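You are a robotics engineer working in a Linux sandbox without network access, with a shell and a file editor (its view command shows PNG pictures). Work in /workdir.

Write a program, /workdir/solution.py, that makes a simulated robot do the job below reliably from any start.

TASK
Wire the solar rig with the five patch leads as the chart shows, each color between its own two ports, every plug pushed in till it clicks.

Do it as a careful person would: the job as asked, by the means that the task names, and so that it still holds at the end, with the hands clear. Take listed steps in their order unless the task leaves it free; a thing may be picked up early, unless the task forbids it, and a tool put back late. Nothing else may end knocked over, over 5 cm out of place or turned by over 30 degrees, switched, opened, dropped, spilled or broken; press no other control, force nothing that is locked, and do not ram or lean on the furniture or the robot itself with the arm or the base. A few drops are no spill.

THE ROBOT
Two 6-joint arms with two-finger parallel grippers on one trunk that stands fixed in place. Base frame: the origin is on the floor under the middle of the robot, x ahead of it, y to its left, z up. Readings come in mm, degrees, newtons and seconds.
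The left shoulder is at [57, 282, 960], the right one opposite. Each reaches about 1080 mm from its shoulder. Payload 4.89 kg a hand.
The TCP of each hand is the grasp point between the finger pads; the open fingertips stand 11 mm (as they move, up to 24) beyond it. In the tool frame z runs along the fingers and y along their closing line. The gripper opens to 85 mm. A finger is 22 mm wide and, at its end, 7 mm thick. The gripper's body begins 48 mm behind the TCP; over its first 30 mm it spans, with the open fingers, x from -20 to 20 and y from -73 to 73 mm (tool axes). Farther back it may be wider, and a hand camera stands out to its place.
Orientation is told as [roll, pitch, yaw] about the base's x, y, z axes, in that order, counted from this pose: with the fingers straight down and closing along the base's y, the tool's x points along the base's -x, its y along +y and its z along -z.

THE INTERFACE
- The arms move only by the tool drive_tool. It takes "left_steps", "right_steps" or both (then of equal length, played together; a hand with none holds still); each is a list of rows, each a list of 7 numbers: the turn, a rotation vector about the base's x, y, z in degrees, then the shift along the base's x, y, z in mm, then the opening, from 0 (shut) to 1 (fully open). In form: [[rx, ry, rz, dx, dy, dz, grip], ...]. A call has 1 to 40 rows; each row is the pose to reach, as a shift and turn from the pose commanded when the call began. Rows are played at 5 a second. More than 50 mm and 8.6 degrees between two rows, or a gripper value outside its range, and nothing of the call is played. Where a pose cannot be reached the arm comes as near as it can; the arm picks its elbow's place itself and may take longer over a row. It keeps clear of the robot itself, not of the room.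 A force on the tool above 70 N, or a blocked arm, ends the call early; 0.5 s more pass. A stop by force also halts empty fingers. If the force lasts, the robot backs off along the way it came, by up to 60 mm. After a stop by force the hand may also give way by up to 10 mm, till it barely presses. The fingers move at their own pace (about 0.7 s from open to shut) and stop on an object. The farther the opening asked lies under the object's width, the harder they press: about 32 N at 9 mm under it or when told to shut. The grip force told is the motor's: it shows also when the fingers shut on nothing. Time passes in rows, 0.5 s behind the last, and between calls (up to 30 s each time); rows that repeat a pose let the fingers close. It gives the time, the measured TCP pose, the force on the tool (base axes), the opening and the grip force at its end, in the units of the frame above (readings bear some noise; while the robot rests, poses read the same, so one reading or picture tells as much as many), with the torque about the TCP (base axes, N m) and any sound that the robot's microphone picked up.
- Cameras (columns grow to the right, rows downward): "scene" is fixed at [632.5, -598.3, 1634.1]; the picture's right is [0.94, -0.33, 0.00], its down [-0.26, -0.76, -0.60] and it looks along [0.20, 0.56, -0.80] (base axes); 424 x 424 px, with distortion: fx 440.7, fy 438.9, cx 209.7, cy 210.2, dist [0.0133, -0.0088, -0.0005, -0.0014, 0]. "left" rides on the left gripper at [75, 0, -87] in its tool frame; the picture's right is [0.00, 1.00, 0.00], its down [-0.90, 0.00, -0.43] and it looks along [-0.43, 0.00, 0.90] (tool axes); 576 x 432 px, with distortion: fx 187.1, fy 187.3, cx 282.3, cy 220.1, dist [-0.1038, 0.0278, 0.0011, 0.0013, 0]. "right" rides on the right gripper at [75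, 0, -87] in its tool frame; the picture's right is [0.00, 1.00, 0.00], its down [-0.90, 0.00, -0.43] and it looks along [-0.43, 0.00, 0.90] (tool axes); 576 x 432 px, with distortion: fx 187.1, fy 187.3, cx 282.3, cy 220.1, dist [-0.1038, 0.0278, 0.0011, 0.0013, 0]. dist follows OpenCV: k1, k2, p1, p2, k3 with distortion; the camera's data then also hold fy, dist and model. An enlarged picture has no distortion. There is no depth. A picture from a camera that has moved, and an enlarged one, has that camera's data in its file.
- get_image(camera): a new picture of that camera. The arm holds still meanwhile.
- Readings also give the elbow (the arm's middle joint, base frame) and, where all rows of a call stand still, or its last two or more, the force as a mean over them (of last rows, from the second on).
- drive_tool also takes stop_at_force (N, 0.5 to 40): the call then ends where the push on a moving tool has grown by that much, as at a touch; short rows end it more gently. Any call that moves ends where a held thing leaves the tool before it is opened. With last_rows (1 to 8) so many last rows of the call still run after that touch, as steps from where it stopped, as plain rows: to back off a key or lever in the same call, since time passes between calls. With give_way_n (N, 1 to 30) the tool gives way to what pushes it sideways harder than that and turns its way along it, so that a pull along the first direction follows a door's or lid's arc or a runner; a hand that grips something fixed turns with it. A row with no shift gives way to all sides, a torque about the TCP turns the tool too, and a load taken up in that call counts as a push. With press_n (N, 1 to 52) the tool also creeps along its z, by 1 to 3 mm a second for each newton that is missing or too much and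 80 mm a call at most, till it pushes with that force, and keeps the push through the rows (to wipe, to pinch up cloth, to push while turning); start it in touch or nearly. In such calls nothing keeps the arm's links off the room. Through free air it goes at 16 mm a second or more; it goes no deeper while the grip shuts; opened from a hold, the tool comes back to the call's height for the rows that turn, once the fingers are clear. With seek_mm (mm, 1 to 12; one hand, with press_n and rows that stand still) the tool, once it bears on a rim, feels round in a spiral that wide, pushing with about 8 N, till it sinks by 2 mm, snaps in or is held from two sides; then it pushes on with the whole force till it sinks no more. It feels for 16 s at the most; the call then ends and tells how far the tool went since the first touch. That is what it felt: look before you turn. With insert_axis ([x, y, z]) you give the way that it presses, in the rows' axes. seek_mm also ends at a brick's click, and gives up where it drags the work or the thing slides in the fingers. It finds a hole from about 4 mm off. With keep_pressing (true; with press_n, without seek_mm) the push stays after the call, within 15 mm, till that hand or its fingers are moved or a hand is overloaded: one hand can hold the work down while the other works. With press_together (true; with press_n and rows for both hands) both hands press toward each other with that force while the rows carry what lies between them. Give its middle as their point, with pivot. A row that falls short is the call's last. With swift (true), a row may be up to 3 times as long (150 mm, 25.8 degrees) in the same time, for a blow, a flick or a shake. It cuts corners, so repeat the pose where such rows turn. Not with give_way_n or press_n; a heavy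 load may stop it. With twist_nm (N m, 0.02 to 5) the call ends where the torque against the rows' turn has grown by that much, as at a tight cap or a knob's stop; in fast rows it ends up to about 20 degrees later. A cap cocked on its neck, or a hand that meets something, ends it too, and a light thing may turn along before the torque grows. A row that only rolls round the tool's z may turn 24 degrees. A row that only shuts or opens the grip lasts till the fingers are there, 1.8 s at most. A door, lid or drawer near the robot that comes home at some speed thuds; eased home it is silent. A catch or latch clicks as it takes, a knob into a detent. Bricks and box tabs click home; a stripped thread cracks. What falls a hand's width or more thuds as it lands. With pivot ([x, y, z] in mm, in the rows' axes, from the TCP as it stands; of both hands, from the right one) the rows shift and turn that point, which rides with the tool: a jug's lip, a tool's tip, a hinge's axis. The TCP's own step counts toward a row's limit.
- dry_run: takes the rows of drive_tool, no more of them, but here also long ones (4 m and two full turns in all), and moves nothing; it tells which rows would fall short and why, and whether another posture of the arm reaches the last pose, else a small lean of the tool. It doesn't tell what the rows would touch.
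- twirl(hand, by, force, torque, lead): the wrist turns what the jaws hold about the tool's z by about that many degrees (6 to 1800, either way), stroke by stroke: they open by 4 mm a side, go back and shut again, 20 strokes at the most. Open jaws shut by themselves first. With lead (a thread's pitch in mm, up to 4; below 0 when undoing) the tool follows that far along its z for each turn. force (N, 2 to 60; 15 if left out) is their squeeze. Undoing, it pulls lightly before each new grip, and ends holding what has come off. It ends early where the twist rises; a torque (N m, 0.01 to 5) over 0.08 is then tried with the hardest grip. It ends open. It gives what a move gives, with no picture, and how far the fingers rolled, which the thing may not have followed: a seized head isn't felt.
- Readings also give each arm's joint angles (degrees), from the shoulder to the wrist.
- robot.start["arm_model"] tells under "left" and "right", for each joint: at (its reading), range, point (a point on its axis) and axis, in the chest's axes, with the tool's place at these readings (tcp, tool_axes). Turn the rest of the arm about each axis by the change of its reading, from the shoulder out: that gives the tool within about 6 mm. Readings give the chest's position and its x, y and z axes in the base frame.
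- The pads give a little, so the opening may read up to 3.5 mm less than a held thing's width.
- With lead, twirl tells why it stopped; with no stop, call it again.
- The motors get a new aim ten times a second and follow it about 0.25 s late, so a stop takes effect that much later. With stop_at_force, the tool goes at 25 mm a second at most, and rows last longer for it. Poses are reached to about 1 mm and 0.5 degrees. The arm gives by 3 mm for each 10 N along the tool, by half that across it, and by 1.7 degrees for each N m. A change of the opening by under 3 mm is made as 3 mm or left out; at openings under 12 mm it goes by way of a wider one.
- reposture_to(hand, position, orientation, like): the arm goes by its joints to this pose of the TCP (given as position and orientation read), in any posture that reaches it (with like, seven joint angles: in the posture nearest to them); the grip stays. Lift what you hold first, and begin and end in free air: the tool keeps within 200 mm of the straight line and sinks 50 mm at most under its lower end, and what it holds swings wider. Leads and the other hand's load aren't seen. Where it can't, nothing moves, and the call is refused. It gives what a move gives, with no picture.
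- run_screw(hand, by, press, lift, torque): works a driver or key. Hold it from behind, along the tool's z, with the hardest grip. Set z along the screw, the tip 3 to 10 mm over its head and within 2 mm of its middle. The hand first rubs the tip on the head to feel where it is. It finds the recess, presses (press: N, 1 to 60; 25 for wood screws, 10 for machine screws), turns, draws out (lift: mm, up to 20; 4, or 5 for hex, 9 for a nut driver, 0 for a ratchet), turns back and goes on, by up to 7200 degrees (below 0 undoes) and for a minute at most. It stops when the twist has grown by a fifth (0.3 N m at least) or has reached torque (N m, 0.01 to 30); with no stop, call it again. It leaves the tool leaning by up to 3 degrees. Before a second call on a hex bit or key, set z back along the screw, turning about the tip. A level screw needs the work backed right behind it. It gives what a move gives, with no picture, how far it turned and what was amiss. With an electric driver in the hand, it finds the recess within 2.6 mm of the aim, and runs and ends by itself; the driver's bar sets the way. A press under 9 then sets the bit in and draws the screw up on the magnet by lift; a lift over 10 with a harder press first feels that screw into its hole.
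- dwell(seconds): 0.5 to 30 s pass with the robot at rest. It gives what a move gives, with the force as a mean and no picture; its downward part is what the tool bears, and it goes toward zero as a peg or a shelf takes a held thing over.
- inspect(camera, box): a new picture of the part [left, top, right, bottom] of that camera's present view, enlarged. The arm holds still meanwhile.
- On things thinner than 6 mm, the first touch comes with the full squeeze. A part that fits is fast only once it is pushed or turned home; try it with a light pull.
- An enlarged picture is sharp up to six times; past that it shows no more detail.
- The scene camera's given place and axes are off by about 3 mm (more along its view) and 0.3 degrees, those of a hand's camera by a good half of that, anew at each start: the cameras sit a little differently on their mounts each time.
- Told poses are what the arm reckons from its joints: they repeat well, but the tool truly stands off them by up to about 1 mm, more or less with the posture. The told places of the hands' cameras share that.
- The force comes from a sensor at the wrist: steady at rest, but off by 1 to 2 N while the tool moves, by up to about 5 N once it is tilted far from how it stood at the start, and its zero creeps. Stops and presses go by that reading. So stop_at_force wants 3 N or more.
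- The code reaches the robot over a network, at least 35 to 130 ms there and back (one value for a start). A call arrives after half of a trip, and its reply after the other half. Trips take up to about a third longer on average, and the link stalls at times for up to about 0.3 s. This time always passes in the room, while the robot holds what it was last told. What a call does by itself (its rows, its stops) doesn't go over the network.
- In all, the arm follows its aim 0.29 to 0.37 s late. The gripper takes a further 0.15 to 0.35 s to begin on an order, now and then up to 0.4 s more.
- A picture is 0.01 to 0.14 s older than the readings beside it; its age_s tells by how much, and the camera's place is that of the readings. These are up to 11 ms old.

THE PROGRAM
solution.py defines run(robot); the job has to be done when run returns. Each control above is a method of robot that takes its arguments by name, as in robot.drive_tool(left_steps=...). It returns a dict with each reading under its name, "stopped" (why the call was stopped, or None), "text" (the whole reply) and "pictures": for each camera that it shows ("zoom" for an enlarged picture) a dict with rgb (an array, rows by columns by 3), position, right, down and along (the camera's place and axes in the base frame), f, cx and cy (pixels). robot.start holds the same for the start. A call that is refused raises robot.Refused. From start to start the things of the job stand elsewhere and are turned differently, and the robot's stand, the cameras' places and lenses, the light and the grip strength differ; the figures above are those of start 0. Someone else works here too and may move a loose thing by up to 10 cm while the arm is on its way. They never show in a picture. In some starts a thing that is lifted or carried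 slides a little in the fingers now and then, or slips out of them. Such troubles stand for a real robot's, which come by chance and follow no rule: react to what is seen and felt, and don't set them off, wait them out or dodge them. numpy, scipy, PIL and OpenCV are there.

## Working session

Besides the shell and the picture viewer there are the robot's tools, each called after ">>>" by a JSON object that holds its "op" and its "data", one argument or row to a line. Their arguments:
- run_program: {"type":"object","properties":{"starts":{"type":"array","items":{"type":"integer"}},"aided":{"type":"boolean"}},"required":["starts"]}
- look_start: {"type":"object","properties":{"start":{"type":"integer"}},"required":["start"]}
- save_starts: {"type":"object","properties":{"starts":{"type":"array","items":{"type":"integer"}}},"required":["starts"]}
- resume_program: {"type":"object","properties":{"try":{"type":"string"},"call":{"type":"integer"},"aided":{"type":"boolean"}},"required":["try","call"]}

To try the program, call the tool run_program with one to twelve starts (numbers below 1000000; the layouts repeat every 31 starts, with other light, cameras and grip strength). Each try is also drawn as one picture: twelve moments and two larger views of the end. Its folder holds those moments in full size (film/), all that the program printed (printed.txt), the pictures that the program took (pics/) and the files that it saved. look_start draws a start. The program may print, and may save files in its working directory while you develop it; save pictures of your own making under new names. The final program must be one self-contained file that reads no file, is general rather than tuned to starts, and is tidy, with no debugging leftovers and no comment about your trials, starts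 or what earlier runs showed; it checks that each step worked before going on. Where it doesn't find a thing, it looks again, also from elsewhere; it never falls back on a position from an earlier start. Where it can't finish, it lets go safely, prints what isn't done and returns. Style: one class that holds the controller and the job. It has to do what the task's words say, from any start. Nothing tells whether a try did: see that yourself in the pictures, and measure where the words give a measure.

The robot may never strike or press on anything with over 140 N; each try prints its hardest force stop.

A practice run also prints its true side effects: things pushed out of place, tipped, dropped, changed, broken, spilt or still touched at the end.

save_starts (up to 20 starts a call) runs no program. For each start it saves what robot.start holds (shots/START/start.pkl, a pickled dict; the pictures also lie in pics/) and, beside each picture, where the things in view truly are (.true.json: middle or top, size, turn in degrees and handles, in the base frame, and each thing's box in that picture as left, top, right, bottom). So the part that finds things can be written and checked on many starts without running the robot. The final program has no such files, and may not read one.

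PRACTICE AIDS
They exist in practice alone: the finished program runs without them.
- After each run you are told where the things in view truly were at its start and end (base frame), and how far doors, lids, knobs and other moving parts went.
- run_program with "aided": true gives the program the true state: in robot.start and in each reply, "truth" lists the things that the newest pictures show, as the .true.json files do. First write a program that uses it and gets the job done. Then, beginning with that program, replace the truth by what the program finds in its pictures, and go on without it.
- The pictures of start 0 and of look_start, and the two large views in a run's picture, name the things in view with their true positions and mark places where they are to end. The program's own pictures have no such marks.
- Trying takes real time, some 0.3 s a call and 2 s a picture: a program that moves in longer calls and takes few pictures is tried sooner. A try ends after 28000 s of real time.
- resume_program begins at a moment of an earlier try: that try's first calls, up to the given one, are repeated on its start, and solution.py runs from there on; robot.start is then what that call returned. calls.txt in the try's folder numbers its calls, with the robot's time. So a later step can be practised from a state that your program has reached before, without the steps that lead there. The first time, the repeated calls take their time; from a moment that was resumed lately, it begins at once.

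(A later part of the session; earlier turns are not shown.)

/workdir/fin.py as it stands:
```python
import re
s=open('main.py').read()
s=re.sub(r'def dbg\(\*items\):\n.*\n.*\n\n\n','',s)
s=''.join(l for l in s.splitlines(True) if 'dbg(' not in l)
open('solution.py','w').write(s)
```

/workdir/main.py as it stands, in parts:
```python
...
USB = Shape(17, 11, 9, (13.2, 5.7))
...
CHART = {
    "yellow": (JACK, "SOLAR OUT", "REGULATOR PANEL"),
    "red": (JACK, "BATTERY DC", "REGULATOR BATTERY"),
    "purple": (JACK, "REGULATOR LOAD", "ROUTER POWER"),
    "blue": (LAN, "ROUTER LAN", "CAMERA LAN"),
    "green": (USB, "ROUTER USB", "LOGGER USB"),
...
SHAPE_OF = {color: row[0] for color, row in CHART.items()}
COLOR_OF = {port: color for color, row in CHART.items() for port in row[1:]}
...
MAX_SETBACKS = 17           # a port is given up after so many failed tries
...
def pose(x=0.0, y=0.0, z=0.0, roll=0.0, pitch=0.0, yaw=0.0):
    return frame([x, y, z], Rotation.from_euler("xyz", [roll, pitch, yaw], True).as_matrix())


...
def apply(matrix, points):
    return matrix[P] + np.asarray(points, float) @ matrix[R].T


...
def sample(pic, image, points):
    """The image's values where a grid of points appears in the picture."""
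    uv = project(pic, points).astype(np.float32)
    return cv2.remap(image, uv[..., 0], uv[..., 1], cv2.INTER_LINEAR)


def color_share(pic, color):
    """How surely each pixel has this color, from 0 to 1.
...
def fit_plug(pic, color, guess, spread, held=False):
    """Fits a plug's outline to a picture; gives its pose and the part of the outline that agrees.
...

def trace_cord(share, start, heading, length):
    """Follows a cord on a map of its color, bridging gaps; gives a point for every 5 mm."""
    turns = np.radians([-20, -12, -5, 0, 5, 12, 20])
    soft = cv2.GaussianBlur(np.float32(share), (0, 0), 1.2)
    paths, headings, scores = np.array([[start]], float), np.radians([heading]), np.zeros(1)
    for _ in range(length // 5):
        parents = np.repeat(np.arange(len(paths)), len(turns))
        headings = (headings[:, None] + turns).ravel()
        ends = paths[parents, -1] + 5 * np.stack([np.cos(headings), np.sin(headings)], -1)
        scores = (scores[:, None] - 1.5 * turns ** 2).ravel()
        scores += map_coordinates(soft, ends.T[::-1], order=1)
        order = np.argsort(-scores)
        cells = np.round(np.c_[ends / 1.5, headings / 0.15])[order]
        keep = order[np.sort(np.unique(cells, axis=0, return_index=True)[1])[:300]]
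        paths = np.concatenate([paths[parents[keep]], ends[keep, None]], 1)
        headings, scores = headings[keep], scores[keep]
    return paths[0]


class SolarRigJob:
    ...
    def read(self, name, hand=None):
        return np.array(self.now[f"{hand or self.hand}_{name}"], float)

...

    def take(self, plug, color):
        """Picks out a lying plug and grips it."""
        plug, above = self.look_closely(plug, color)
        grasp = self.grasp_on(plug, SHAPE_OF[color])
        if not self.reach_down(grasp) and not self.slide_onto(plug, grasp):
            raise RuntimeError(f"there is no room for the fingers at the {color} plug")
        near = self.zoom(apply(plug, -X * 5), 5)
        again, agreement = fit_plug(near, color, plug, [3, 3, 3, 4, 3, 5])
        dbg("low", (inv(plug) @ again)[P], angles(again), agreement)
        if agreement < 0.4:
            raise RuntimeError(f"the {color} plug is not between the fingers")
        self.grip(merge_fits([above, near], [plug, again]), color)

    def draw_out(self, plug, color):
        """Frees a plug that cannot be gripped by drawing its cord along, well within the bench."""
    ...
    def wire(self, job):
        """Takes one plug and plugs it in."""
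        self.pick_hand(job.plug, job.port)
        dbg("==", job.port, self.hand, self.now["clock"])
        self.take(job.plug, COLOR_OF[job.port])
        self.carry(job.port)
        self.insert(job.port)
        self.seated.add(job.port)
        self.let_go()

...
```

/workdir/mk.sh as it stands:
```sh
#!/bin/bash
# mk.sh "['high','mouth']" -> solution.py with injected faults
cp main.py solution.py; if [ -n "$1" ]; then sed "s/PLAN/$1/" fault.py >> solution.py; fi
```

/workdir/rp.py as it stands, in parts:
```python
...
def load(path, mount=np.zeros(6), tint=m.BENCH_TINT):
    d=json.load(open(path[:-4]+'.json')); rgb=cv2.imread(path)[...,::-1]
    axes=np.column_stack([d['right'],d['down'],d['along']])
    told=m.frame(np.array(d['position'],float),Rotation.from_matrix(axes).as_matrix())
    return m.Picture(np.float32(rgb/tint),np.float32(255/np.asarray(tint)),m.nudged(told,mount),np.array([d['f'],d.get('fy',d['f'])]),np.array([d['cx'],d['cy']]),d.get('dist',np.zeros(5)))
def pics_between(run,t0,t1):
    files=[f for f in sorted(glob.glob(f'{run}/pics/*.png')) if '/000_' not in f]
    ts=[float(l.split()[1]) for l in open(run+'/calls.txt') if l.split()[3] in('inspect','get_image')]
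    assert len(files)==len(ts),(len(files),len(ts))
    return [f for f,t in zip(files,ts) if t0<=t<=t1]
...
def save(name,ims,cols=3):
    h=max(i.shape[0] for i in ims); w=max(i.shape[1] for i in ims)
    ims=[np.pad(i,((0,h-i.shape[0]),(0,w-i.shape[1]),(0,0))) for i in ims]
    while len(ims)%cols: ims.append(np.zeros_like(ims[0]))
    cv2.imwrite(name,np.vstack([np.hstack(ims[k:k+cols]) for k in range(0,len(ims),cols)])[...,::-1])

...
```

```bash
cd /workdir && python3 - <<'EOF'
import cv2,glob,numpy as np
f=sorted(glob.glob('runs/040_start164285/pics/*.png'))[-36:-5]
ims=[]
for x in f[:29]:
    i=cv2.resize(cv2.imread(x),(256,192),interpolation=cv2.INTER_AREA); cv2.putText(i,x.split('/')[-1][:3],(4,16),0,0.6,(255,255,255),2); ims.append(i)
e=cv2.imread(sorted(glob.glob('runs/040_start164285/film/*.png'))[-1]); h,w=e.shape[:2]
ims.append(cv2.resize(e[int(h*.42):int(h*.87),int(w*.35):int(w*.95)],(256,192),interpolation=cv2.INTER_CUBIC))
cv2.imwrite('v/usb16b.png',np.vstack([np.hstack(ims[k:k+5]) for k in range(0,30,5)]))
EOF
```

```text
(no output)
```

View /workdir/v/usb16b.png

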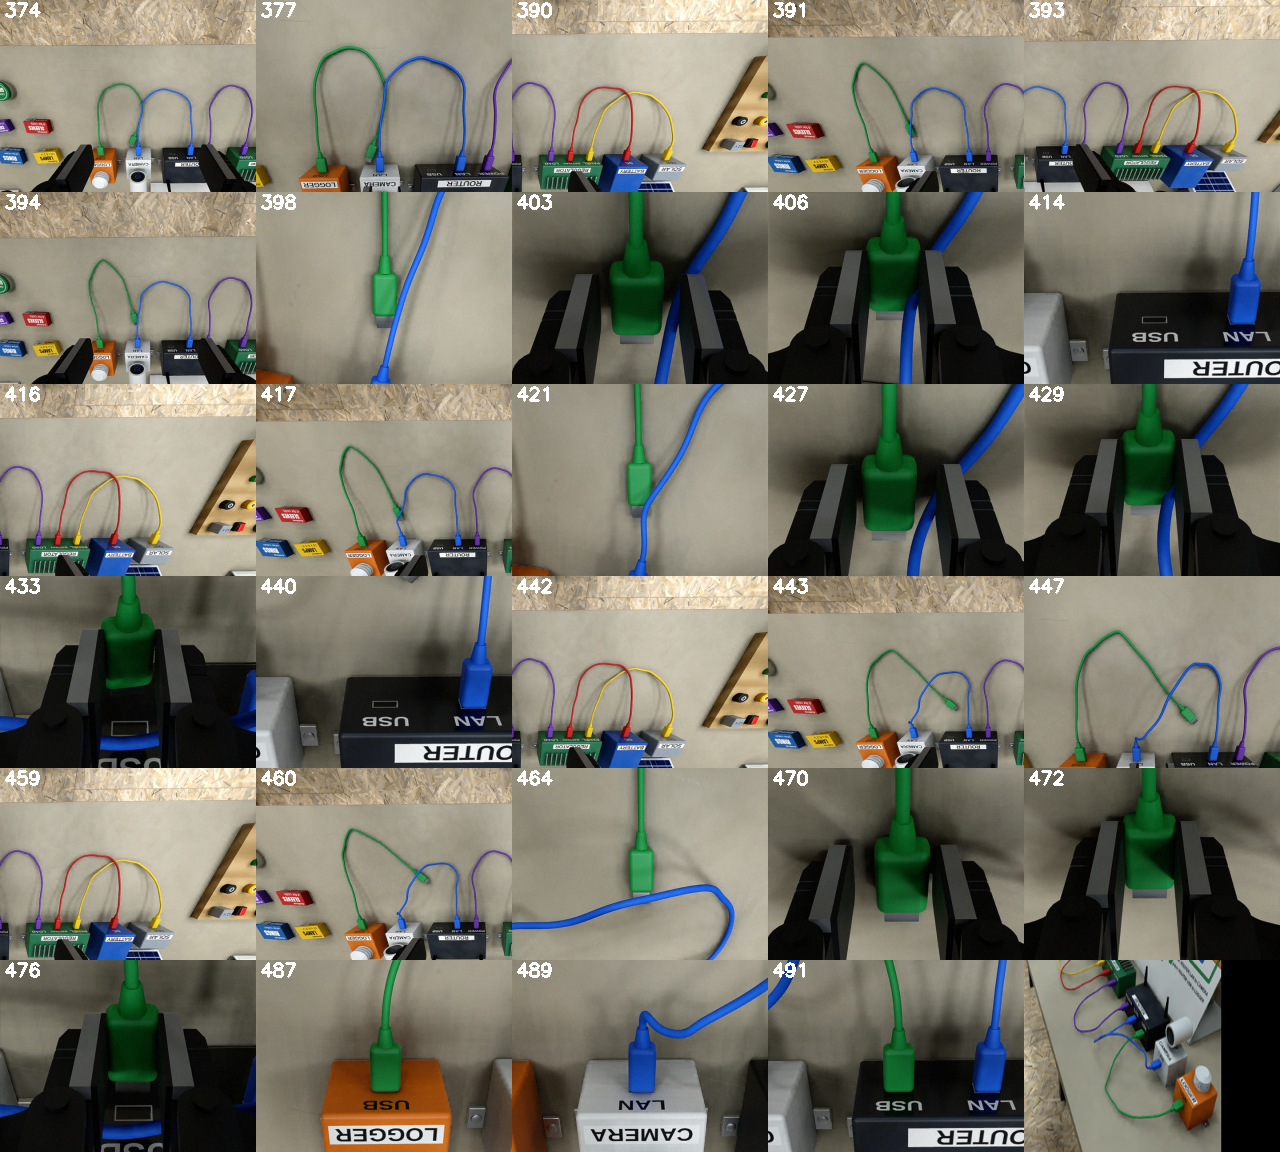

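```bash
cd /workdir && cat rp.py && cat > t26.py <<'EOF'
"""Area of other colours between the open fingers, on logged 'low' pictures."""
import sys,pickle
from rp import *
from multiprocessing import Pool
m.dbg=lambda *a:None
def cases(run):
    L=open(run+'/log.txt').read().splitlines(); st={}; out=[]; seated=set()
    idx=[i for i,l in enumerate(L) if l.startswith('==')]+[len(L)]
    for l in L:
        w=l.split()
        if w[0]=='state': st[w[1]]=[np.array(v) for v in eval(l[len('state '+w[1]):])]
    for a,b in zip(idx,idx[1:]):
        w=L[a].split(); name=' '.join(w[1:-2]); blk=L[a:b]
        c=[x for x in blk if x.startswith('close')]; low=[x for x in blk if x.startswith('low')]
        if c and low:
            v=[float(x) for x in re.findall(r'-?\d+\.?\d*',c[-1])]
            fs=[x for x in pics_between(run,float(w[-1])+0.2,float(w[-1])+40) if json.load(open(x[:-4]+'.json'))['f']>800]
            if fs: out.append((fs[0],m.COLOR_OF[name],st[w[-2]],v,{m.COLOR_OF[n] for n in seated}, any('HITCH' in x or 'SLIP' in x for x in blk)))
        if any(x.startswith('bottom') for x in blk): seated.add(name)
    return out
def one(c):
    cv2.setNumThreads(1)
    f,color,st,v,others,bad=c
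    pic=load(f,st[1],1); pic=pic._replace(rgb=np.float32(pic.rgb/st[2]),white=np.float32(255/st[2]))
    plug=m.pose(*v[:6]); plug,_=m.fit_plug(pic,color,plug,[3,3,3,4,3,5]); s=m.SHAPE_OF[color]
    x,y=np.meshgrid(np.arange(-8,9),np.arange(-3-s.width/2,3.1+s.width/2))
    pts=m.apply(plug,np.stack([x,y,0*x+s.height/2],-1))
    ar={o:float(m.sample(pic,m.color_share(pic,o),pts).sum()) for o in m.CHART if o!=color}
    return f,color,ar,others,bad
if __name__=='__main__':
    C=[c for r in sorted(glob.glob('runs/02[256]_*')+glob.glob('runs/037_*')) for c in cases(r)]
    R=Pool(2).map(one,C); pickle.dump(R,open('v/snag.pkl','wb'))
    R.sort(key=lambda r:-max(r[2].values()))
    print(len(R))
    for f,color,ar,others,bad in R[:24]:
        o=max(ar,key=ar.get); print(f,color,o,round(ar[o],1),'anchored' if o in others else 'loose','BAD' if bad else '')
EOF
time python3 t26.py
```

```text
import json,glob,cv2,numpy as np,re,main as m
from scipy.spatial.transform import Rotation
def load(path, mount=np.zeros(6), tint=m.BENCH_TINT):
    d=json.load(open(path[:-4]+'.json')); rgb=cv2.imread(path)[...,::-1]
    axes=np.column_stack([d['right'],d['down'],d['along']])
    told=m.frame(np.array(d['position'],float),Rotation.from_matrix(axes).as_matrix())
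    return m.Picture(np.float32(rgb/tint),np.float32(255/np.asarray(tint)),m.nudged(told,mount),np.array([d['f'],d.get('fy',d['f'])]),np.array([d['cx'],d['cy']]),d.get('dist',np.zeros(5)))
def pics_between(run,t0,t1):
    files=[f for f in sorted(glob.glob(f'{run}/pics/*.png')) if '/000_' not in f]
    ts=[float(l.split()[1]) for l in open(run+'/calls.txt') if l.split()[3] in('inspect','get_image')]
    assert len(files)==len(ts),(len(files),len(ts))
    return [f for f,t in zip(files,ts) if t0<=t<=t1]
def mount_of(run,hand):
    l=[x for x in open(run+'/log.txt') if x.startswith('calib '+hand)][-1]
    return np.array([float(v) for v in l.split('[')[1].split(']')[0].split()])[4:]
def draw(pic,plug,color,col=(255,255,255),im=None):
    im=np.clip(pic.rgb,0,255).astype(np.uint8).copy() if im is None else im
    for part in m.plug_hulls(m.CHART[color][0])[:2]:
        poly=m.outline(pic,plug,part,5)[2]
        cv2.polylines(im,[np.int32(poly*16)],True,col,1,cv2.LINE_AA,4)
    return im
def save(name,ims,cols=3):
    h=max(i.shape[0] for i in ims); w=max(i.shape[1] for i in ims)
    ims=[np.pad(i,((0,h-i.shape[0]),(0,w-i.shape[1]),(0,0))) for i in ims]
    while len(ims)%cols: ims.append(np.zeros_like(ims[0]))
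    cv2.imwrite(name,np.vstack([np.hstack(ims[k:k+cols]) for k in range(0,len(ims),cols)])[...,::-1])

def fake(run,hand):
    j=m.SolarRigJob.__new__(m.SolarRigJob); j.hand=hand; j.seated=set()
    l=[x for x in open(run+'/log.txt') if x.startswith('calib '+hand)][-1]
    p=[float(v) for v in l.split('[')[2].split(']')[0].split()]; yaw=float(l.split(']')[2].split()[0])
    j.rigs={hand:m.pose(*p,yaw=yaw)}
    return jTraceback (most recent call last):
  File "/workdir/t26.py", line 31, in <module>
    C=[c for r in sorted(glob.glob('runs/02[256]_*')+glob.glob('runs/037_*')) for c in cases(r)]
                                                                                       ~~~~~^^^
  File "/workdir/t26.py", line 7, in cases
    L=open(run+'/log.txt').read().splitlines(); st={}; out=[]; seated=set()
      ~~~~^^^^^^^^^^^^^^^^
FileNotFoundError: [Errno 2] No such file or directory: 'runs/026_start112584/log.txt'

real	0m0.683s
user	0m0.651s
sys	0m0.106s
```

```bash
cd /workdir && sed -i "s#sorted(glob.glob('runs/02\[256\]_\*')+glob.glob('runs/037_\*'))#sorted(glob.glob('runs/02[25]_*')+glob.glob('runs/037_*'))#" t26.py && time python3 t26.py
```

```text
292
runs/037_start202/pics/391_zoom.png green blue 53.0 anchored BAD
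runs/025_start1000/pics/108_zoom.png red yellow 6.5 anchored 
runs/025_start1000/pics/252_zoom.png green yellow 5.7 anchored 
runs/037_start239/pics/109_zoom.png red yellow 4.5 anchored 
runs/037_start239/pics/198_zoom.png blue yellow 3.4 anchored 
runs/025_start1000/pics/280_zoom.png green yellow 3.4 anchored BAD
runs/037_start201/pics/339_zoom.png green yellow 2.6 anchored 
runs/037_start201/pics/368_zoom.png green yellow 2.4 anchored 
runs/025_start6005/pics/373_zoom.png blue purple 2.3 anchored 
runs/037_start201/pics/112_zoom.png purple yellow 2.0 loose 
runs/025_start7006/pics/199_zoom.png green yellow 1.9 anchored 
runs/037_start198/pics/295_zoom.png green yellow 1.7 anchored 
runs/022_start51/pics/141_zoom.png red yellow 1.7 loose 
runs/037_start236/pics/202_zoom.png green yellow 1.7 anchored 
runs/037_start239/pics/140_zoom.png purple yellow 1.7 anchored 
runs/025_start1000/pics/166_zoom.png purple yellow 1.7 anchored 
runs/022_start53/pics/205_zoom.png blue yellow 1.6 anchored 
runs/025_start11010/pics/206_zoom.png yellow red 1.6 anchored 
runs/037_start239/pics/169_zoom.png purple yellow 1.5 anchored 
runs/022_start42/pics/141_zoom.png red yellow 1.5 anchored 
runs/037_start198/pics/264_zoom.png green yellow 1.5 anchored 
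runs/025_start11010/pics/178_zoom.png red yellow 1.5 anchored 
runs/037_start236/pics/316_zoom.png red yellow 1.5 anchored 
runs/037_start201/pics/144_zoom.png red yellow 1.4 loose 
real	0m35.739s
user	1m8.353s
sys	0m0.279s
```

```bash
cd /workdir && python3 - <<'EOF'
s=open('main.py').read()
s=s.replace('''def trace_cord(share, start, heading, length):''','''def cord_beside(pic, plug, color):
    """Whether another lead's cord lies on or right beside a plug, where the fingers would shut."""
    shape = SHAPE_OF[color]
    x, y = np.meshgrid(np.arange(-8, 9), np.arange(shape.width + 7) - shape.width / 2 - 3)
    gap = apply(plug, np.stack([x, y, 0 * x + shape.height / 2], -1))
    return any(sample(pic, color_share(pic, other), gap).sum() > 20
               for other in CHART if other != color)


def trace_cord(share, start, heading, length):''')
s=s.replace('''    def take(self, plug, color):
        """Picks out a lying plug and grips it."""''','''    def take(self, plug, color, choosy):
        """Picks out a lying plug and grips it; if choosy, only with no other cord in the way."""''')
s=s.replace('''            raise RuntimeError(f"the {color} plug is not between the fingers")
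''','''            raise RuntimeError(f"the {color} plug is not between the fingers")
        if choosy and cord_beside(near, again, color):
            raise RuntimeError(f"another cord lies between the fingers with the {color} plug")
''')
s=s.replace('''        self.take(job.plug, COLOR_OF[job.port])
''','''        self.take(job.plug, COLOR_OF[job.port], self.setbacks[job.port] < MAX_SETBACKS * 2 // 3)
''')
open('main.py','w').write(s)
EOF
cat > t27.py <<'EOF'
from t26 import *
def area(pic,plug,color):
    s=m.SHAPE_OF[color]
    x,y=np.meshgrid(np.arange(-8,9),np.arange(s.width+7)-s.width/2-3)
    pts=m.apply(plug,np.stack([x,y,0*x+s.height/2],-1))
    return max(float(m.sample(pic,m.color_share(pic,o),pts).sum()) for o in m.CHART if o!=color)
def two(c):
    cv2.setNumThreads(1)
    f,color,st,v,others,bad=c; out=[]
    raw=load(f,st[1],1)
    for g in (1,1.5,2):
        pic=raw._replace(rgb=np.float32(np.minimum(raw.rgb*g,255)/st[2]),white=np.float32(255/st[2]))
        if g==1: plug,_=m.fit_plug(pic,color,m.pose(*v[:6]),[3,3,3,4,3,5]); rel=np.linalg.inv(pic.pose)@plug
        out.append(area(pic,plug,color))
    return f,color,out,rel
if __name__=='__main__':
    C=[c for r in sorted(glob.glob('runs/025_*')+glob.glob('runs/037_*')) for c in cases(r)]
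    R=Pool(2).map(two,C); A=np.array([r[2] for r in R])
    print(len(R),np.sort(A,0)[::-1][:5].round(1))
    f0,_,_,rel=[r for r in R if '037_start202/pics/391' in r[0]][0]
    ref=load(f0)
    for f in ('038_start354873/pics/399','040_start164285/pics/403','040_start164285/pics/427','040_start164285/pics/470'):
        pic=load('runs/'+f+'_zoom.png'); plug,a=m.fit_plug(pic,'green',pic.pose@rel,[3,3,3,4,3,5])
        print(f,round(a,2),round(area(pic,plug,'green'),1),m.cord_beside(pic,plug,'green'))
EOF
python3 t27.py; ./mk.sh
```

```text
232 [[53.  53.3 53.4]
 [ 6.5 11.7 16. ]
 [ 5.7 11.2 14.1]
 [ 4.5  8.2 13. ]
 [ 3.4  7.7 12.3]]
038_start354873/pics/399 1.0 53.7 True
040_start164285/pics/403 1.0 27.1 True
040_start164285/pics/427 1.0 11.8 False
040_start164285/pics/470 0.91 0.0 False
```

```bash
cd /workdir && sed -i 's/np.arange(-8,9),np.arange(s.width+7)/np.arange(-10,13),np.arange(s.width+7)/; s/float(m.sample(pic,m.color_share(pic,o),pts).sum())/float((m.sample(pic,m.color_share(pic,o),pts)>0.7).sum())/' t27.py && sed -i "s#glob.glob('runs/025_\*')#glob.glob('runs/02[25]_*')#; s#    f0,_,_,rel#    print([(r[0],r[1],r[2]) for r in sorted(R,key=lambda r:-max(r[2]))[:5]])\n    f0,_,_,rel#" t27.py && python3 t27.py
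```

```text
292 [[72. 72. 72.]
 [ 1.  3.  5.]
 [ 1.  2.  5.]
 [ 0.  1.  3.]
 [ 0.  1.  3.]]
[('runs/037_start202/pics/391_zoom.png', 'green', [72.0, 72.0, 72.0]), ('runs/025_start1000/pics/108_zoom.png', 'red', [0.0, 0.0, 5.0]), ('runs/025_start1000/pics/252_zoom.png', 'green', [0.0, 3.0, 5.0]), ('runs/022_start42/pics/141_zoom.png', 'red', [0.0, 1.0, 3.0]), ('runs/025_start1000/pics/280_zoom.png', 'green', [0.0, 2.0, 3.0])]
038_start354873/pics/399 1.0 73.0 True
040_start164285/pics/403 1.0 38.0 True
040_start164285/pics/427 1.0 23.0 False
040_start164285/pics/470 0.91 0.0 False
```

```bash
cd /workdir && python3 - <<'EOF'
s=open('main.py').read()
s=s.replace("np.meshgrid(np.arange(-8, 9), np.arange(shape.width + 7)","np.meshgrid(np.arange(-10, 13), np.arange(shape.width + 7)")
s=s.replace("any(sample(pic, color_share(pic, other), gap).sum() > 20","any((sample(pic, color_share(pic, other), gap) > 0.7).sum() > 12")
open('main.py','w').write(s)
EOF
./mk.sh; sed -n '/^def cord_beside/,/^def trace/p' main.py; awk 'length>100' main.py | grep -v dbg; python3 -c "
print([31*(1200+911*i)+l for i,l in enumerate((16,16,16,11,23,26))])"
```

```text
def cord_beside(pic, plug, color):
    """Whether another lead's cord lies on or right beside a plug, where the fingers would shut."""
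    shape = SHAPE_OF[color]
    x, y = np.meshgrid(np.arange(-10, 13), np.arange(shape.width + 7) - shape.width / 2 - 3)
    gap = apply(plug, np.stack([x, y, 0 * x + shape.height / 2], -1))
    return any((sample(pic, color_share(pic, other), gap) > 0.7).sum() > 12
               for other in CHART if other != color)


def trace_cord(share, start, heading, length):
        print(*[np.round(v, 1 if np.ndim(v) else 2) if isinstance(v, (float, np.ndarray, np.floating)) else v for v in items], file=file)
[37216, 65457, 93698, 121934, 150187, 178431]
```

>>> {"op": "run_program", "data": {
  "starts": [164285,37216,65457,93698,121934,150187]
}}

```text
start 164285: the program ran to its end; ended at 585 s after 387 calls; force stops 0; side effects: none; picture: runs/041_start164285/film.png
truly, at the start (base frame, mm): yellow patch lead middle [641.0, 168.0, 743.0]; yellow patch plug middle [690.0, 278.0, 746.0], turned -53.0 degrees; yellow patch plug middle [768.0, 184.0, 746.0], turned -61.0 degrees; red patch lead middle [595.0, 139.0, 744.0]; red patch plug middle [719.0, 203.0, 746.0], turned -84.0 degrees; red patch plug middle [683.0, 57.0, 746.0], turned -97.0 degrees; purple patch lead middle [659.0, -15.0, 743.0]; purple patch plug middle [757.0, 59.0, 746.0], turned -79.0 degrees; purple patch plug middle [775.0, -54.0, 746.0], turned -81.0 degrees; blue patch lead middle [705.0, -179.0, 744.0]; blue patch plug middle [811.0, -105.0, 746.0], turned -78.0 degrees; blue patch plug middle [816.0, -221.0, 746.0], turned -80.0 degrees; green patch lead middle [743.0, -279.0, 743.0]; green patch plug middle [865.0, -272.0, 745.0], turned -114.0 degrees; green patch plug middle [818.0, -375.0, 745.0], turned -115.0 degrees; brass panel nut middle [534.0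, 484.0, 765.0], turned -78.0 degrees
truly, at the end (base frame, mm): yellow patch lead middle [689.0, 229.0, 758.0]; yellow patch plug middle [765.0, 348.0, 776.0], turned -78.0 degrees; yellow patch plug middle [805.0, 152.0, 776.0], turned -78.0 degrees; red patch lead middle [698.0, 154.0, 758.0]; red patch plug middle [786.0, 245.0, 776.0], turned -78.0 degrees; red patch plug middle [815.0, 103.0, 776.0], turned -78.0 degrees; purple patch lead middle [731.0, -18.0, 759.0]; purple patch plug middle [825.0, 54.0, 776.0], turned -78.0 degrees; purple patch plug middle [845.0, -44.0, 776.0], turned -79.0 degrees; blue patch lead middle [768.0, -182.0, 756.0]; blue patch plug middle [857.0, -93.0, 776.0], turned -78.0 degrees; blue patch plug middle [886.0, -234.0, 776.0], turned -79.0 degrees; green patch lead middle [788.0, -256.0, 759.0]; green patch plug middle [865.0, -142.0, 776.0], turned -79.0 degrees; green patch plug middle [906.0, -338.0, 776.0], turned -79.0 degrees; brass panel nut middle [522.0, 543.0, 765.0], turned -78.0 degrees
Setback: there is no room for the fingers at the green plug
Setback: there is no room for the fingers at the green plug
All ten plugs are in.

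start 37216: the program ran to its end; ended at 649 s after 440 calls; force stops 0; side effects: none; picture: runs/041_start37216/film.png
truly, at the start (base frame, mm): yellow patch lead middle [641.0, 168.0, 743.0]; yellow patch plug middle [690.0, 278.0, 746.0], turned -53.0 degrees; yellow patch plug middle [768.0, 184.0, 746.0], turned -61.0 degrees; red patch lead middle [595.0, 139.0, 744.0]; red patch plug middle [719.0, 203.0, 746.0], turned -84.0 degrees; red patch plug middle [683.0, 58.0, 746.0], turned -97.0 degrees; purple patch lead middle [659.0, -15.0, 743.0]; purple patch plug middle [757.0, 59.0, 746.0], turned -79.0 degrees; purple patch plug middle [775.0, -53.0, 746.0], turned -81.0 degrees; blue patch lead middle [705.0, -179.0, 744.0]; blue patch plug middle [811.0, -105.0, 746.0], turned -78.0 degrees; blue patch plug middle [816.0, -220.0, 746.0], turned -80.0 degrees; green patch lead middle [743.0, -278.0, 743.0]; green patch plug middle [866.0, -272.0, 745.0], turned -114.0 degrees; green patch plug middle [818.0, -375.0, 745.0], turned -115.0 degrees; brass panel nut middle [534.0, 484.0, 765.0], turned -78.0 degrees
truly, at the end (base frame, mm): yellow patch lead middle [689.0, 229.0, 758.0]; yellow patch plug middle [765.0, 348.0, 776.0], turned -78.0 degrees; yellow patch plug middle [805.0, 152.0, 776.0], turned -78.0 degrees; red patch lead middle [698.0, 154.0, 758.0]; red patch plug middle [786.0, 245.0, 776.0], turned -78.0 degrees; red patch plug middle [815.0, 103.0, 776.0], turned -78.0 degrees; purple patch lead middle [731.0, -18.0, 759.0]; purple patch plug middle [825.0, 54.0, 776.0], turned -78.0 degrees; purple patch plug middle [846.0, -44.0, 776.0], turned -78.0 degrees; blue patch lead middle [768.0, -186.0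, 756.0]; blue patch plug middle [857.0, -93.0, 776.0], turned -78.0 degrees; blue patch plug middle [886.0, -235.0, 776.0], turned -79.0 degrees; green patch lead middle [788.0, -255.0, 760.0]; green patch plug middle [865.0, -142.0, 776.0], turned -78.0 degrees; green patch plug middle [906.0, -338.0, 776.0], turned -79.0 degrees; brass panel nut middle [522.0, 543.0, 765.0], turned -78.0 degrees
Setback: there is no room for the fingers at the green plug
Setback: there is no room for the fingers at the green plug
Setback: another cord lies between the fingers with the green plug
Setback: another cord lies between the fingers with the green plug
All ten plugs are in.

start 65457: the program ran to its end; ended at 507 s after 337 calls; force stops 0; side effects: none; picture: runs/041_start65457/film.png
truly, at the start (base frame, mm): yellow patch lead middle [641.0, 168.0, 743.0]; yellow patch plug middle [690.0, 278.0, 746.0], turned -53.0 degrees; yellow patch plug middle [768.0, 184.0, 746.0], turned -61.0 degrees; red patch lead middle [595.0, 139.0, 744.0]; red patch plug middle [719.0, 203.0, 746.0], turned -84.0 degrees; red patch plug middle [683.0, 57.0, 746.0], turned -97.0 degrees; purple patch lead middle [659.0, -15.0, 743.0]; purple patch plug middle [757.0, 59.0, 746.0], turned -79.0 degrees; purple patch plug middle [775.0, -54.0, 746.0], turned -81.0 degrees; blue patch lead middle [705.0, -179.0, 744.0]; blue patch plug middle [811.0, -105.0, 746.0], turned -78.0 degrees; blue patch plug middle [816.0, -221.0, 746.0], turned -80.0 degrees; green patch lead middle [743.0, -279.0, 743.0]; green patch plug middle [865.0, -272.0, 745.0], turned -114.0 degrees; green patch plug middle [818.0, -375.0, 745.0], turned -115.0 degrees; brass panel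 nut middle [534.0, 484.0, 765.0], turned -78.0 degrees
truly, at the end (base frame, mm): yellow patch lead middle [689.0, 229.0, 758.0]; yellow patch plug middle [765.0, 348.0, 776.0], turned -78.0 degrees; yellow patch plug middle [805.0, 152.0, 776.0], turned -78.0 degrees; red patch lead middle [698.0, 154.0, 758.0]; red patch plug middle [786.0, 245.0, 776.0], turned -78.0 degrees; red patch plug middle [815.0, 103.0, 776.0], turned -78.0 degrees; purple patch lead middle [731.0, -18.0, 759.0]; purple patch plug middle [825.0, 54.0, 776.0], turned -78.0 degrees; purple patch plug middle [846.0, -44.0, 776.0], turned -78.0 degrees; blue patch lead middle [767.0, -183.0, 757.0]; blue patch plug middle [857.0, -92.0, 776.0], turned -78.0 degrees; blue patch plug middle [886.0, -234.0, 776.0], turned -79.0 degrees; green patch lead middle [788.0, -260.0, 760.0]; green patch plug middle [865.0, -142.0, 776.0], turned -78.0 degrees; green patch plug middle [906.0, -338.0, 776.0], turned -78.0 degrees; brass panel nut middle [522.0, 543.0, 765.0], turned -78.0 degrees
All ten plugs are in.

start 93698: the program ran to its end; ended at 653 s after 454 calls; force stops 0; side effects: none; picture: runs/041_start93698/film.png
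truly, at the start (base frame, mm): yellow patch lead middle [641.0, 168.0, 743.0]; yellow patch plug middle [690.0, 278.0, 746.0], turned -53.0 degrees; yellow patch plug middle [768.0, 184.0, 746.0], turned -61.0 degrees; red patch lead middle [595.0, 139.0, 744.0]; red patch plug middle [719.0, 203.0, 746.0], turned -84.0 degrees; red patch plug middle [683.0, 57.0, 746.0], turned -97.0 degrees; purple patch lead middle [659.0, -15.0, 743.0]; purple patch plug middle [757.0, 59.0, 746.0], turned -79.0 degrees; purple patch plug middle [775.0, -54.0, 746.0], turned -81.0 degrees; blue patch lead middle [705.0, -179.0, 744.0]; blue patch plug middle [811.0, -105.0, 746.0], turned -78.0 degrees; blue patch plug middle [816.0, -221.0, 746.0], turned -80.0 degrees; green patch lead middle [743.0, -279.0, 743.0]; green patch plug middle [865.0, -272.0, 745.0], turned -114.0 degrees; green patch plug middle [818.0, -375.0, 745.0], turned -115.0 degrees; brass panel nut middle [534.0, 484.0, 765.0], turned -78.0 degrees
truly, at the end (base frame, mm): yellow patch lead middle [689.0, 229.0, 758.0]; yellow patch plug middle [765.0, 348.0, 776.0], turned -78.0 degrees; yellow patch plug middle [805.0, 152.0, 776.0], turned -78.0 degrees; red patch lead middle [698.0, 154.0, 757.0]; red patch plug middle [786.0, 245.0, 776.0], turned -78.0 degrees; red patch plug middle [815.0, 103.0, 776.0], turned -78.0 degrees; purple patch lead middle [731.0, -18.0, 759.0]; purple patch plug middle [825.0, 54.0, 776.0], turned -78.0 degrees; purple patch plug middle [846.0, -44.0, 776.0], turned -78.0 degrees; blue patch lead middle [767.0, -184.0, 756.0]; blue patch plug middle [857.0, -92.0, 776.0], turned -78.0 degrees; blue patch plug middle [886.0, -235.0, 776.0], turned -79.0 degrees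; green patch lead middle [788.0, -254.0, 760.0]; green patch plug middle [865.0, -142.0, 776.0], turned -78.0 degrees; green patch plug middle [906.0, -338.0, 776.0], turned -79.0 degrees; brass panel nut middle [522.0, 543.0, 765.0], turned -78.0 degrees
Setback: there is no room for the fingers at the green plug
Setback: there is no room for the fingers at the green plug
Setback: another cord lies between the fingers with the green plug
Setback: another cord lies between the fingers with the green plug
All ten plugs are in.

start 121934: the program ran to its end; ended at 657 s after 436 calls; force stops 0; side effects: none; picture: runs/041_start121934/film.png
truly, at the start (base frame, mm): yellow patch lead middle [595.0, 151.0, 743.0]; yellow patch plug middle [656.0, 257.0, 746.0], turned -57.0 degrees; yellow patch plug middle [717.0, 161.0, 746.0], turned -57.0 degrees; red patch lead middle [629.0, 4.0, 744.0]; red patch plug middle [719.0, 84.0, 746.0], turned -75.0 degrees; red patch plug middle [748.0, -26.0, 746.0], turned -78.0 degrees; purple patch lead middle [678.0, -91.0, 744.0]; purple patch plug middle [724.0, 23.0, 746.0], turned -51.0 degrees; purple patch plug middle [792.0, -62.0, 746.0], turned -46.0 degrees; blue patch lead middle [714.0, -184.0, 744.0]; blue patch plug middle [809.0, -105.0, 747.0], turned -78.0 degrees; blue patch plug middle [834.0, -217.0, 746.0], turned -78.0 degrees; green patch lead middle [684.0, -271.0, 744.0]; green patch plug middle [761.0, -175.0, 745.0], turned -66.0 degrees; green patch plug middle [804.0, -281.0, 745.0], turned -66.0 degrees; black jack insert middle [652.0, 480.0, 758.0], turned -78.0 degrees
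truly, at the end (base frame, mm): yellow patch lead middle [688.0, 231.0, 758.0]; yellow patch plug middle [765.0, 348.0, 776.0], turned -78.0 degrees; yellow patch plug middle [805.0, 152.0, 776.0], turned -79.0 degrees; red patch lead middle [698.0, 152.0, 758.0]; red patch plug middle [786.0, 245.0, 776.0], turned -78.0 degrees; red patch plug middle [815.0, 103.0, 776.0], turned -78.0 degrees; purple patch lead middle [747.0, -44.0, 760.0]; purple patch plug middle [826.0, 54.0, 776.0], turned -78.0 degrees; purple patch plug middle [846.0, -44.0, 776.0], turned -78.0 degrees; blue patch lead middle [767.0, -178.0, 756.0]; blue patch plug middle [857.0, -92.0, 775.0], turned -79.0 degrees; blue patch plug middle [886.0, -234.0, 776.0], turned -79.0 degrees; green patch lead middle [788.0, -259.0, 760.0]; green patch plug middle [865.0, -142.0, 776.0], turned -78.0 degrees; green patch plug middle [906.0, -338.0, 776.0], turned -78.0 degrees; brass panel nut middle [522.0, 543.0, 765.0], turned -78.0 degrees
Setback: there is no room for the fingers at the blue plug
Setback: there is no room for the fingers at the blue plug
Setback: the blue plug is not where it was seen
Setback: the blue plug is not where it was seen
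All ten plugs are in.

start 150187: the program ran to its end; ended at 600 s after 414 calls; force stops 0; side effects: none; picture: runs/041_start150187/film.png
truly, at the start (base frame, mm): yellow patch lead middle [577.0, 319.0, 743.0]; yellow patch plug middle [696.0, 346.0, 746.0], turned -105.0 degrees; yellow patch plug middle [667.0, 236.0, 746.0], turned -105.0 degrees; red patch lead middle [630.0, 162.0, 743.0]; red patch plug middle [738.0, 219.0, 746.0], turned -90.0 degrees; red patch plug middle [738.0, 105.0, 746.0], turned -90.0 degrees; purple patch lead middle [655.0, 1.0, 743.0]; purple patch plug middle [767.0, 50.0, 746.0], turned -94.0 degrees; purple patch plug middle [759.0, -64.0, 746.0], turned -94.0 degrees; blue patch lead middle [638.0, -232.0, 743.0]; blue patch plug middle [702.0, -122.0, 746.0], turned -55.0 degrees; blue patch plug middle [755.0, -219.0, 747.0], turned -53.0 degrees; green patch lead middle [686.0, -335.0, 744.0]; green patch plug middle [805.0, -304.0, 745.0], turned -102.0 degrees; green patch plug middle [779.0, -414.0, 745.0], turned -104.0 degrees; brass panel nut middle [534.0, 484.0, 765.0], turned -78.0 degrees
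truly, at the end (base frame, mm): yellow patch lead middle [688.0, 231.0, 760.0]; yellow patch plug middle [765.0, 348.0, 776.0], turned -78.0 degrees; yellow patch plug middle [805.0, 152.0, 776.0], turned -79.0 degrees; red patch lead middle [699.0, 151.0, 757.0]; red patch plug middle [786.0, 245.0, 776.0], turned -78.0 degrees; red patch plug middle [815.0, 103.0, 776.0], turned -78.0 degrees; purple patch lead middle [731.0, -15.0, 758.0]; purple patch plug middle [825.0, 54.0, 776.0], turned -78.0 degrees; purple patch plug middle [846.0, -44.0, 776.0], turned -78.0 degrees; blue patch lead middle [768.0, -186.0, 756.0]; blue patch plug middle [857.0, -93.0, 776.0], turned -78.0 degrees; blue patch plug middle [886.0, -234.0, 776.0], turned -79.0 degrees; green patch lead middle [788.0, -256.0, 760.0]; green patch plug middle [865.0, -142.0, 776.0], turned -78.0 degrees; green patch plug middle [906.0, -338.0, 776.0], turned -79.0 degrees; brass panel nut middle [522.0, 543.0, 765.0], turned -78.0 degrees
Setback: the green plug is not where it was seen
Setback: the green plug is not where it was seen
Setback: the plug did not go into ROUTER USB
All ten plugs are in.
```

```bash
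cd /workdir && grep -n "^== ROUTER USB" runs/041_start150187/log.txt | tail -3; awk '/^== ROUTER USB/{n++} n>=3' runs/041_start150187/log.txt | grep -v "spot\|^check" | cut -c1-150 | head -36; python3 - <<'EOF'
from rp import *
run='runs/041_start150187'
t=[float(l.split()[-1]) for l in open(run+'/log.txt') if l.startswith('== ROUTER USB')]
fs=pics_between(run,t[2],t[3]+25)[:15]
ims=[]
for x in fs:
    i=cv2.resize(cv2.imread(x),(256,192),interpolation=cv2.INTER_AREA); cv2.putText(i,x.split('/')[-1][:3],(4,16),0,0.6,(255,255,255),2); ims.append(i[...,::-1])
save('v/usb23.png',ims,5)
EOF
```

```text
205:== ROUTER USB right 448.3
216:== ROUTER USB right 482.6
242:== ROUTER USB right 540.0
== ROUTER USB right 482.6
close [ 809.7 -232.4  747. ] [ 0.4  1.7 23. ] 1.0
touch [0.5 0.7 0. ]
low [6.9 2.  0. ] [-0.1  0.7 32.6] 1.0
width 17.2 36.7
held [ 2.4 -0.4 -0. ] 4.35 0.97
SLIP [ 2.4 -0.4 -0. ] 4.35 1.74 1.58
tips [-3.1  0.4 -4.9]
held [ 0.7 -0.5 -0. ] -0.19 0.97
tips [-3.1  0.9 -4.9]
sight [ 0.  -0.1  0.5]
press 21 False 1.69 [-0.2  0.2] [-21.9  -3.3   3.3] 16.8
held [-0.   0.  -0.2] -2.0 0.98
tips [-3.1  0.9 -4.9]
sight [ 0.  -0.3 -0.1]
press 21 False 1.95 [-0.4  0.7] [-21.6   0.1   2.3] 16.8
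held [-0.5  0.6 -0. ] 0.06 0.98
tips [-3.1  0.3 -4.9]
sight [ 0.  -0.   0.1]
press 21 False -0.18 [ 0.2 -1.2] [-21.3  -1.9   3.2] 16.8
HITCH 524.2 the plug did not go into ROUTER USB
NOT IN ROUTER USB None
covered []
== ROUTER USB right 540.0
close [ 801.4 -154.9  746.1] [ 0.1 -0.5 47. ] 1.0
touch [ 0.4  0.  -1.8]
low [ 1.  -0.1  0.9] [ 0.2  0.3 47. ] 1.0
width 16.8 36.7
held [ 1.6  0.3 -1. ] -0.38 0.93
tips [-0.9 -0.3 -4.1]
held [ 0.2 -0.6 -0.6] -0.46 0.96
tips [-0.9  0.3 -4.1]
sight [0.  0.1 0.4]
   heard/stopped 563.3 snap None
press 21 True 9.36 [0.3 0.3] [-22.1  -0.4   5.4] 16.8
bottom 0.4
```

View /workdir/v/usb23.png

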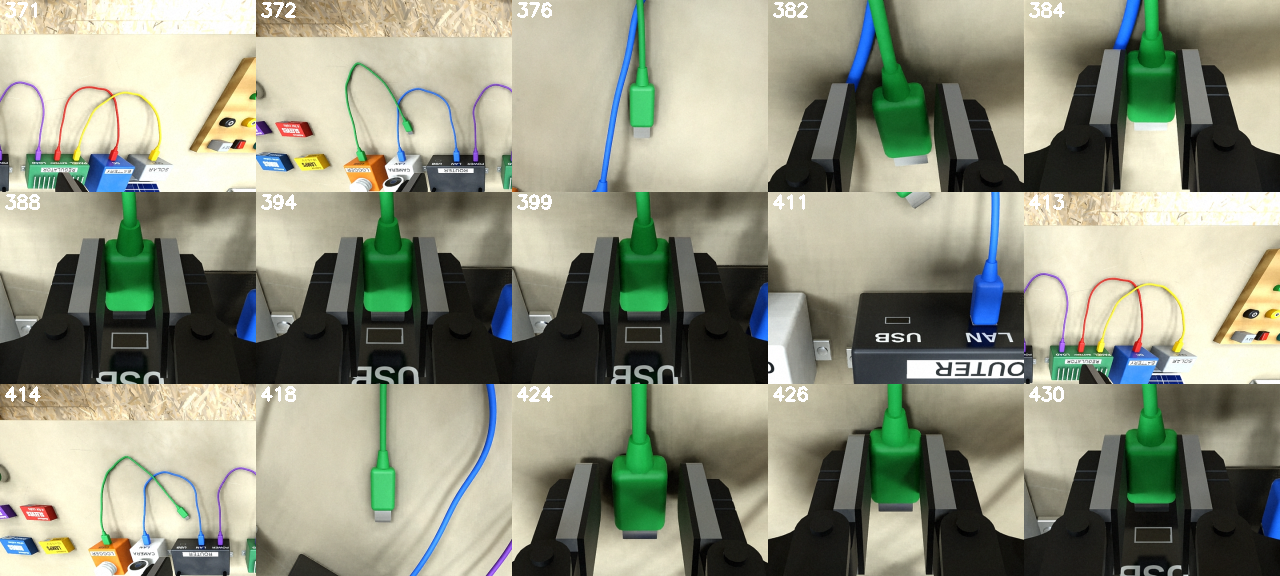

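```bash
cd /workdir && cp main.py main_v9.py && python3 fin.py && cp solution.py final_v9.py && awk 'length>100' solution.py; grep -n "dbg\|open(\|truth\|FAULT" solution.py; diff final_v8.py final_v9.py; python3 -c "import solution"; python3 -c "
import glob
done={int(d.split('start')[-1]) for d in glob.glob('runs/*_start*')}
s=[31*(10100+1553*i)+l for i,l in enumerate((2,4,9,15,16,11,23,20,26,1,22,10))]
print(s,[x for x in s if x in done])"
```

```text
286a287,295
> def cord_beside(pic, plug, color):
>     """Whether another lead's cord lies on or right beside a plug, where the fingers would shut."""
>     shape = SHAPE_OF[color]
>     x, y = np.meshgrid(np.arange(-10, 13), np.arange(shape.width + 7) - shape.width / 2 - 3)
>     gap = apply(plug, np.stack([x, y, 0 * x + shape.height / 2], -1))
>     return any((sample(pic, color_share(pic, other), gap) > 0.7).sum() > 12
>                for other in CHART if other != color)
> 
> 
715,716c724,725
<     def take(self, plug, color):
<         """Picks out a lying plug and grips it."""
---
>     def take(self, plug, color, choosy):
>         """Picks out a lying plug and grips it; if choosy, only with no other cord in the way."""
724a734,735
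>         if choosy and cord_beside(near, again, color):
>             raise RuntimeError(f"another cord lies between the fingers with the {color} plug")
890c901
<         self.take(job.plug, COLOR_OF[job.port])
---
>         self.take(job.plug, COLOR_OF[job.port], self.setbacks[job.port] < MAX_SETBACKS * 2 // 3)
[313102, 361247, 409395, 457544, 505688, 553826, 601981, 650121, 698270, 746388, 794552, 842683] []
```

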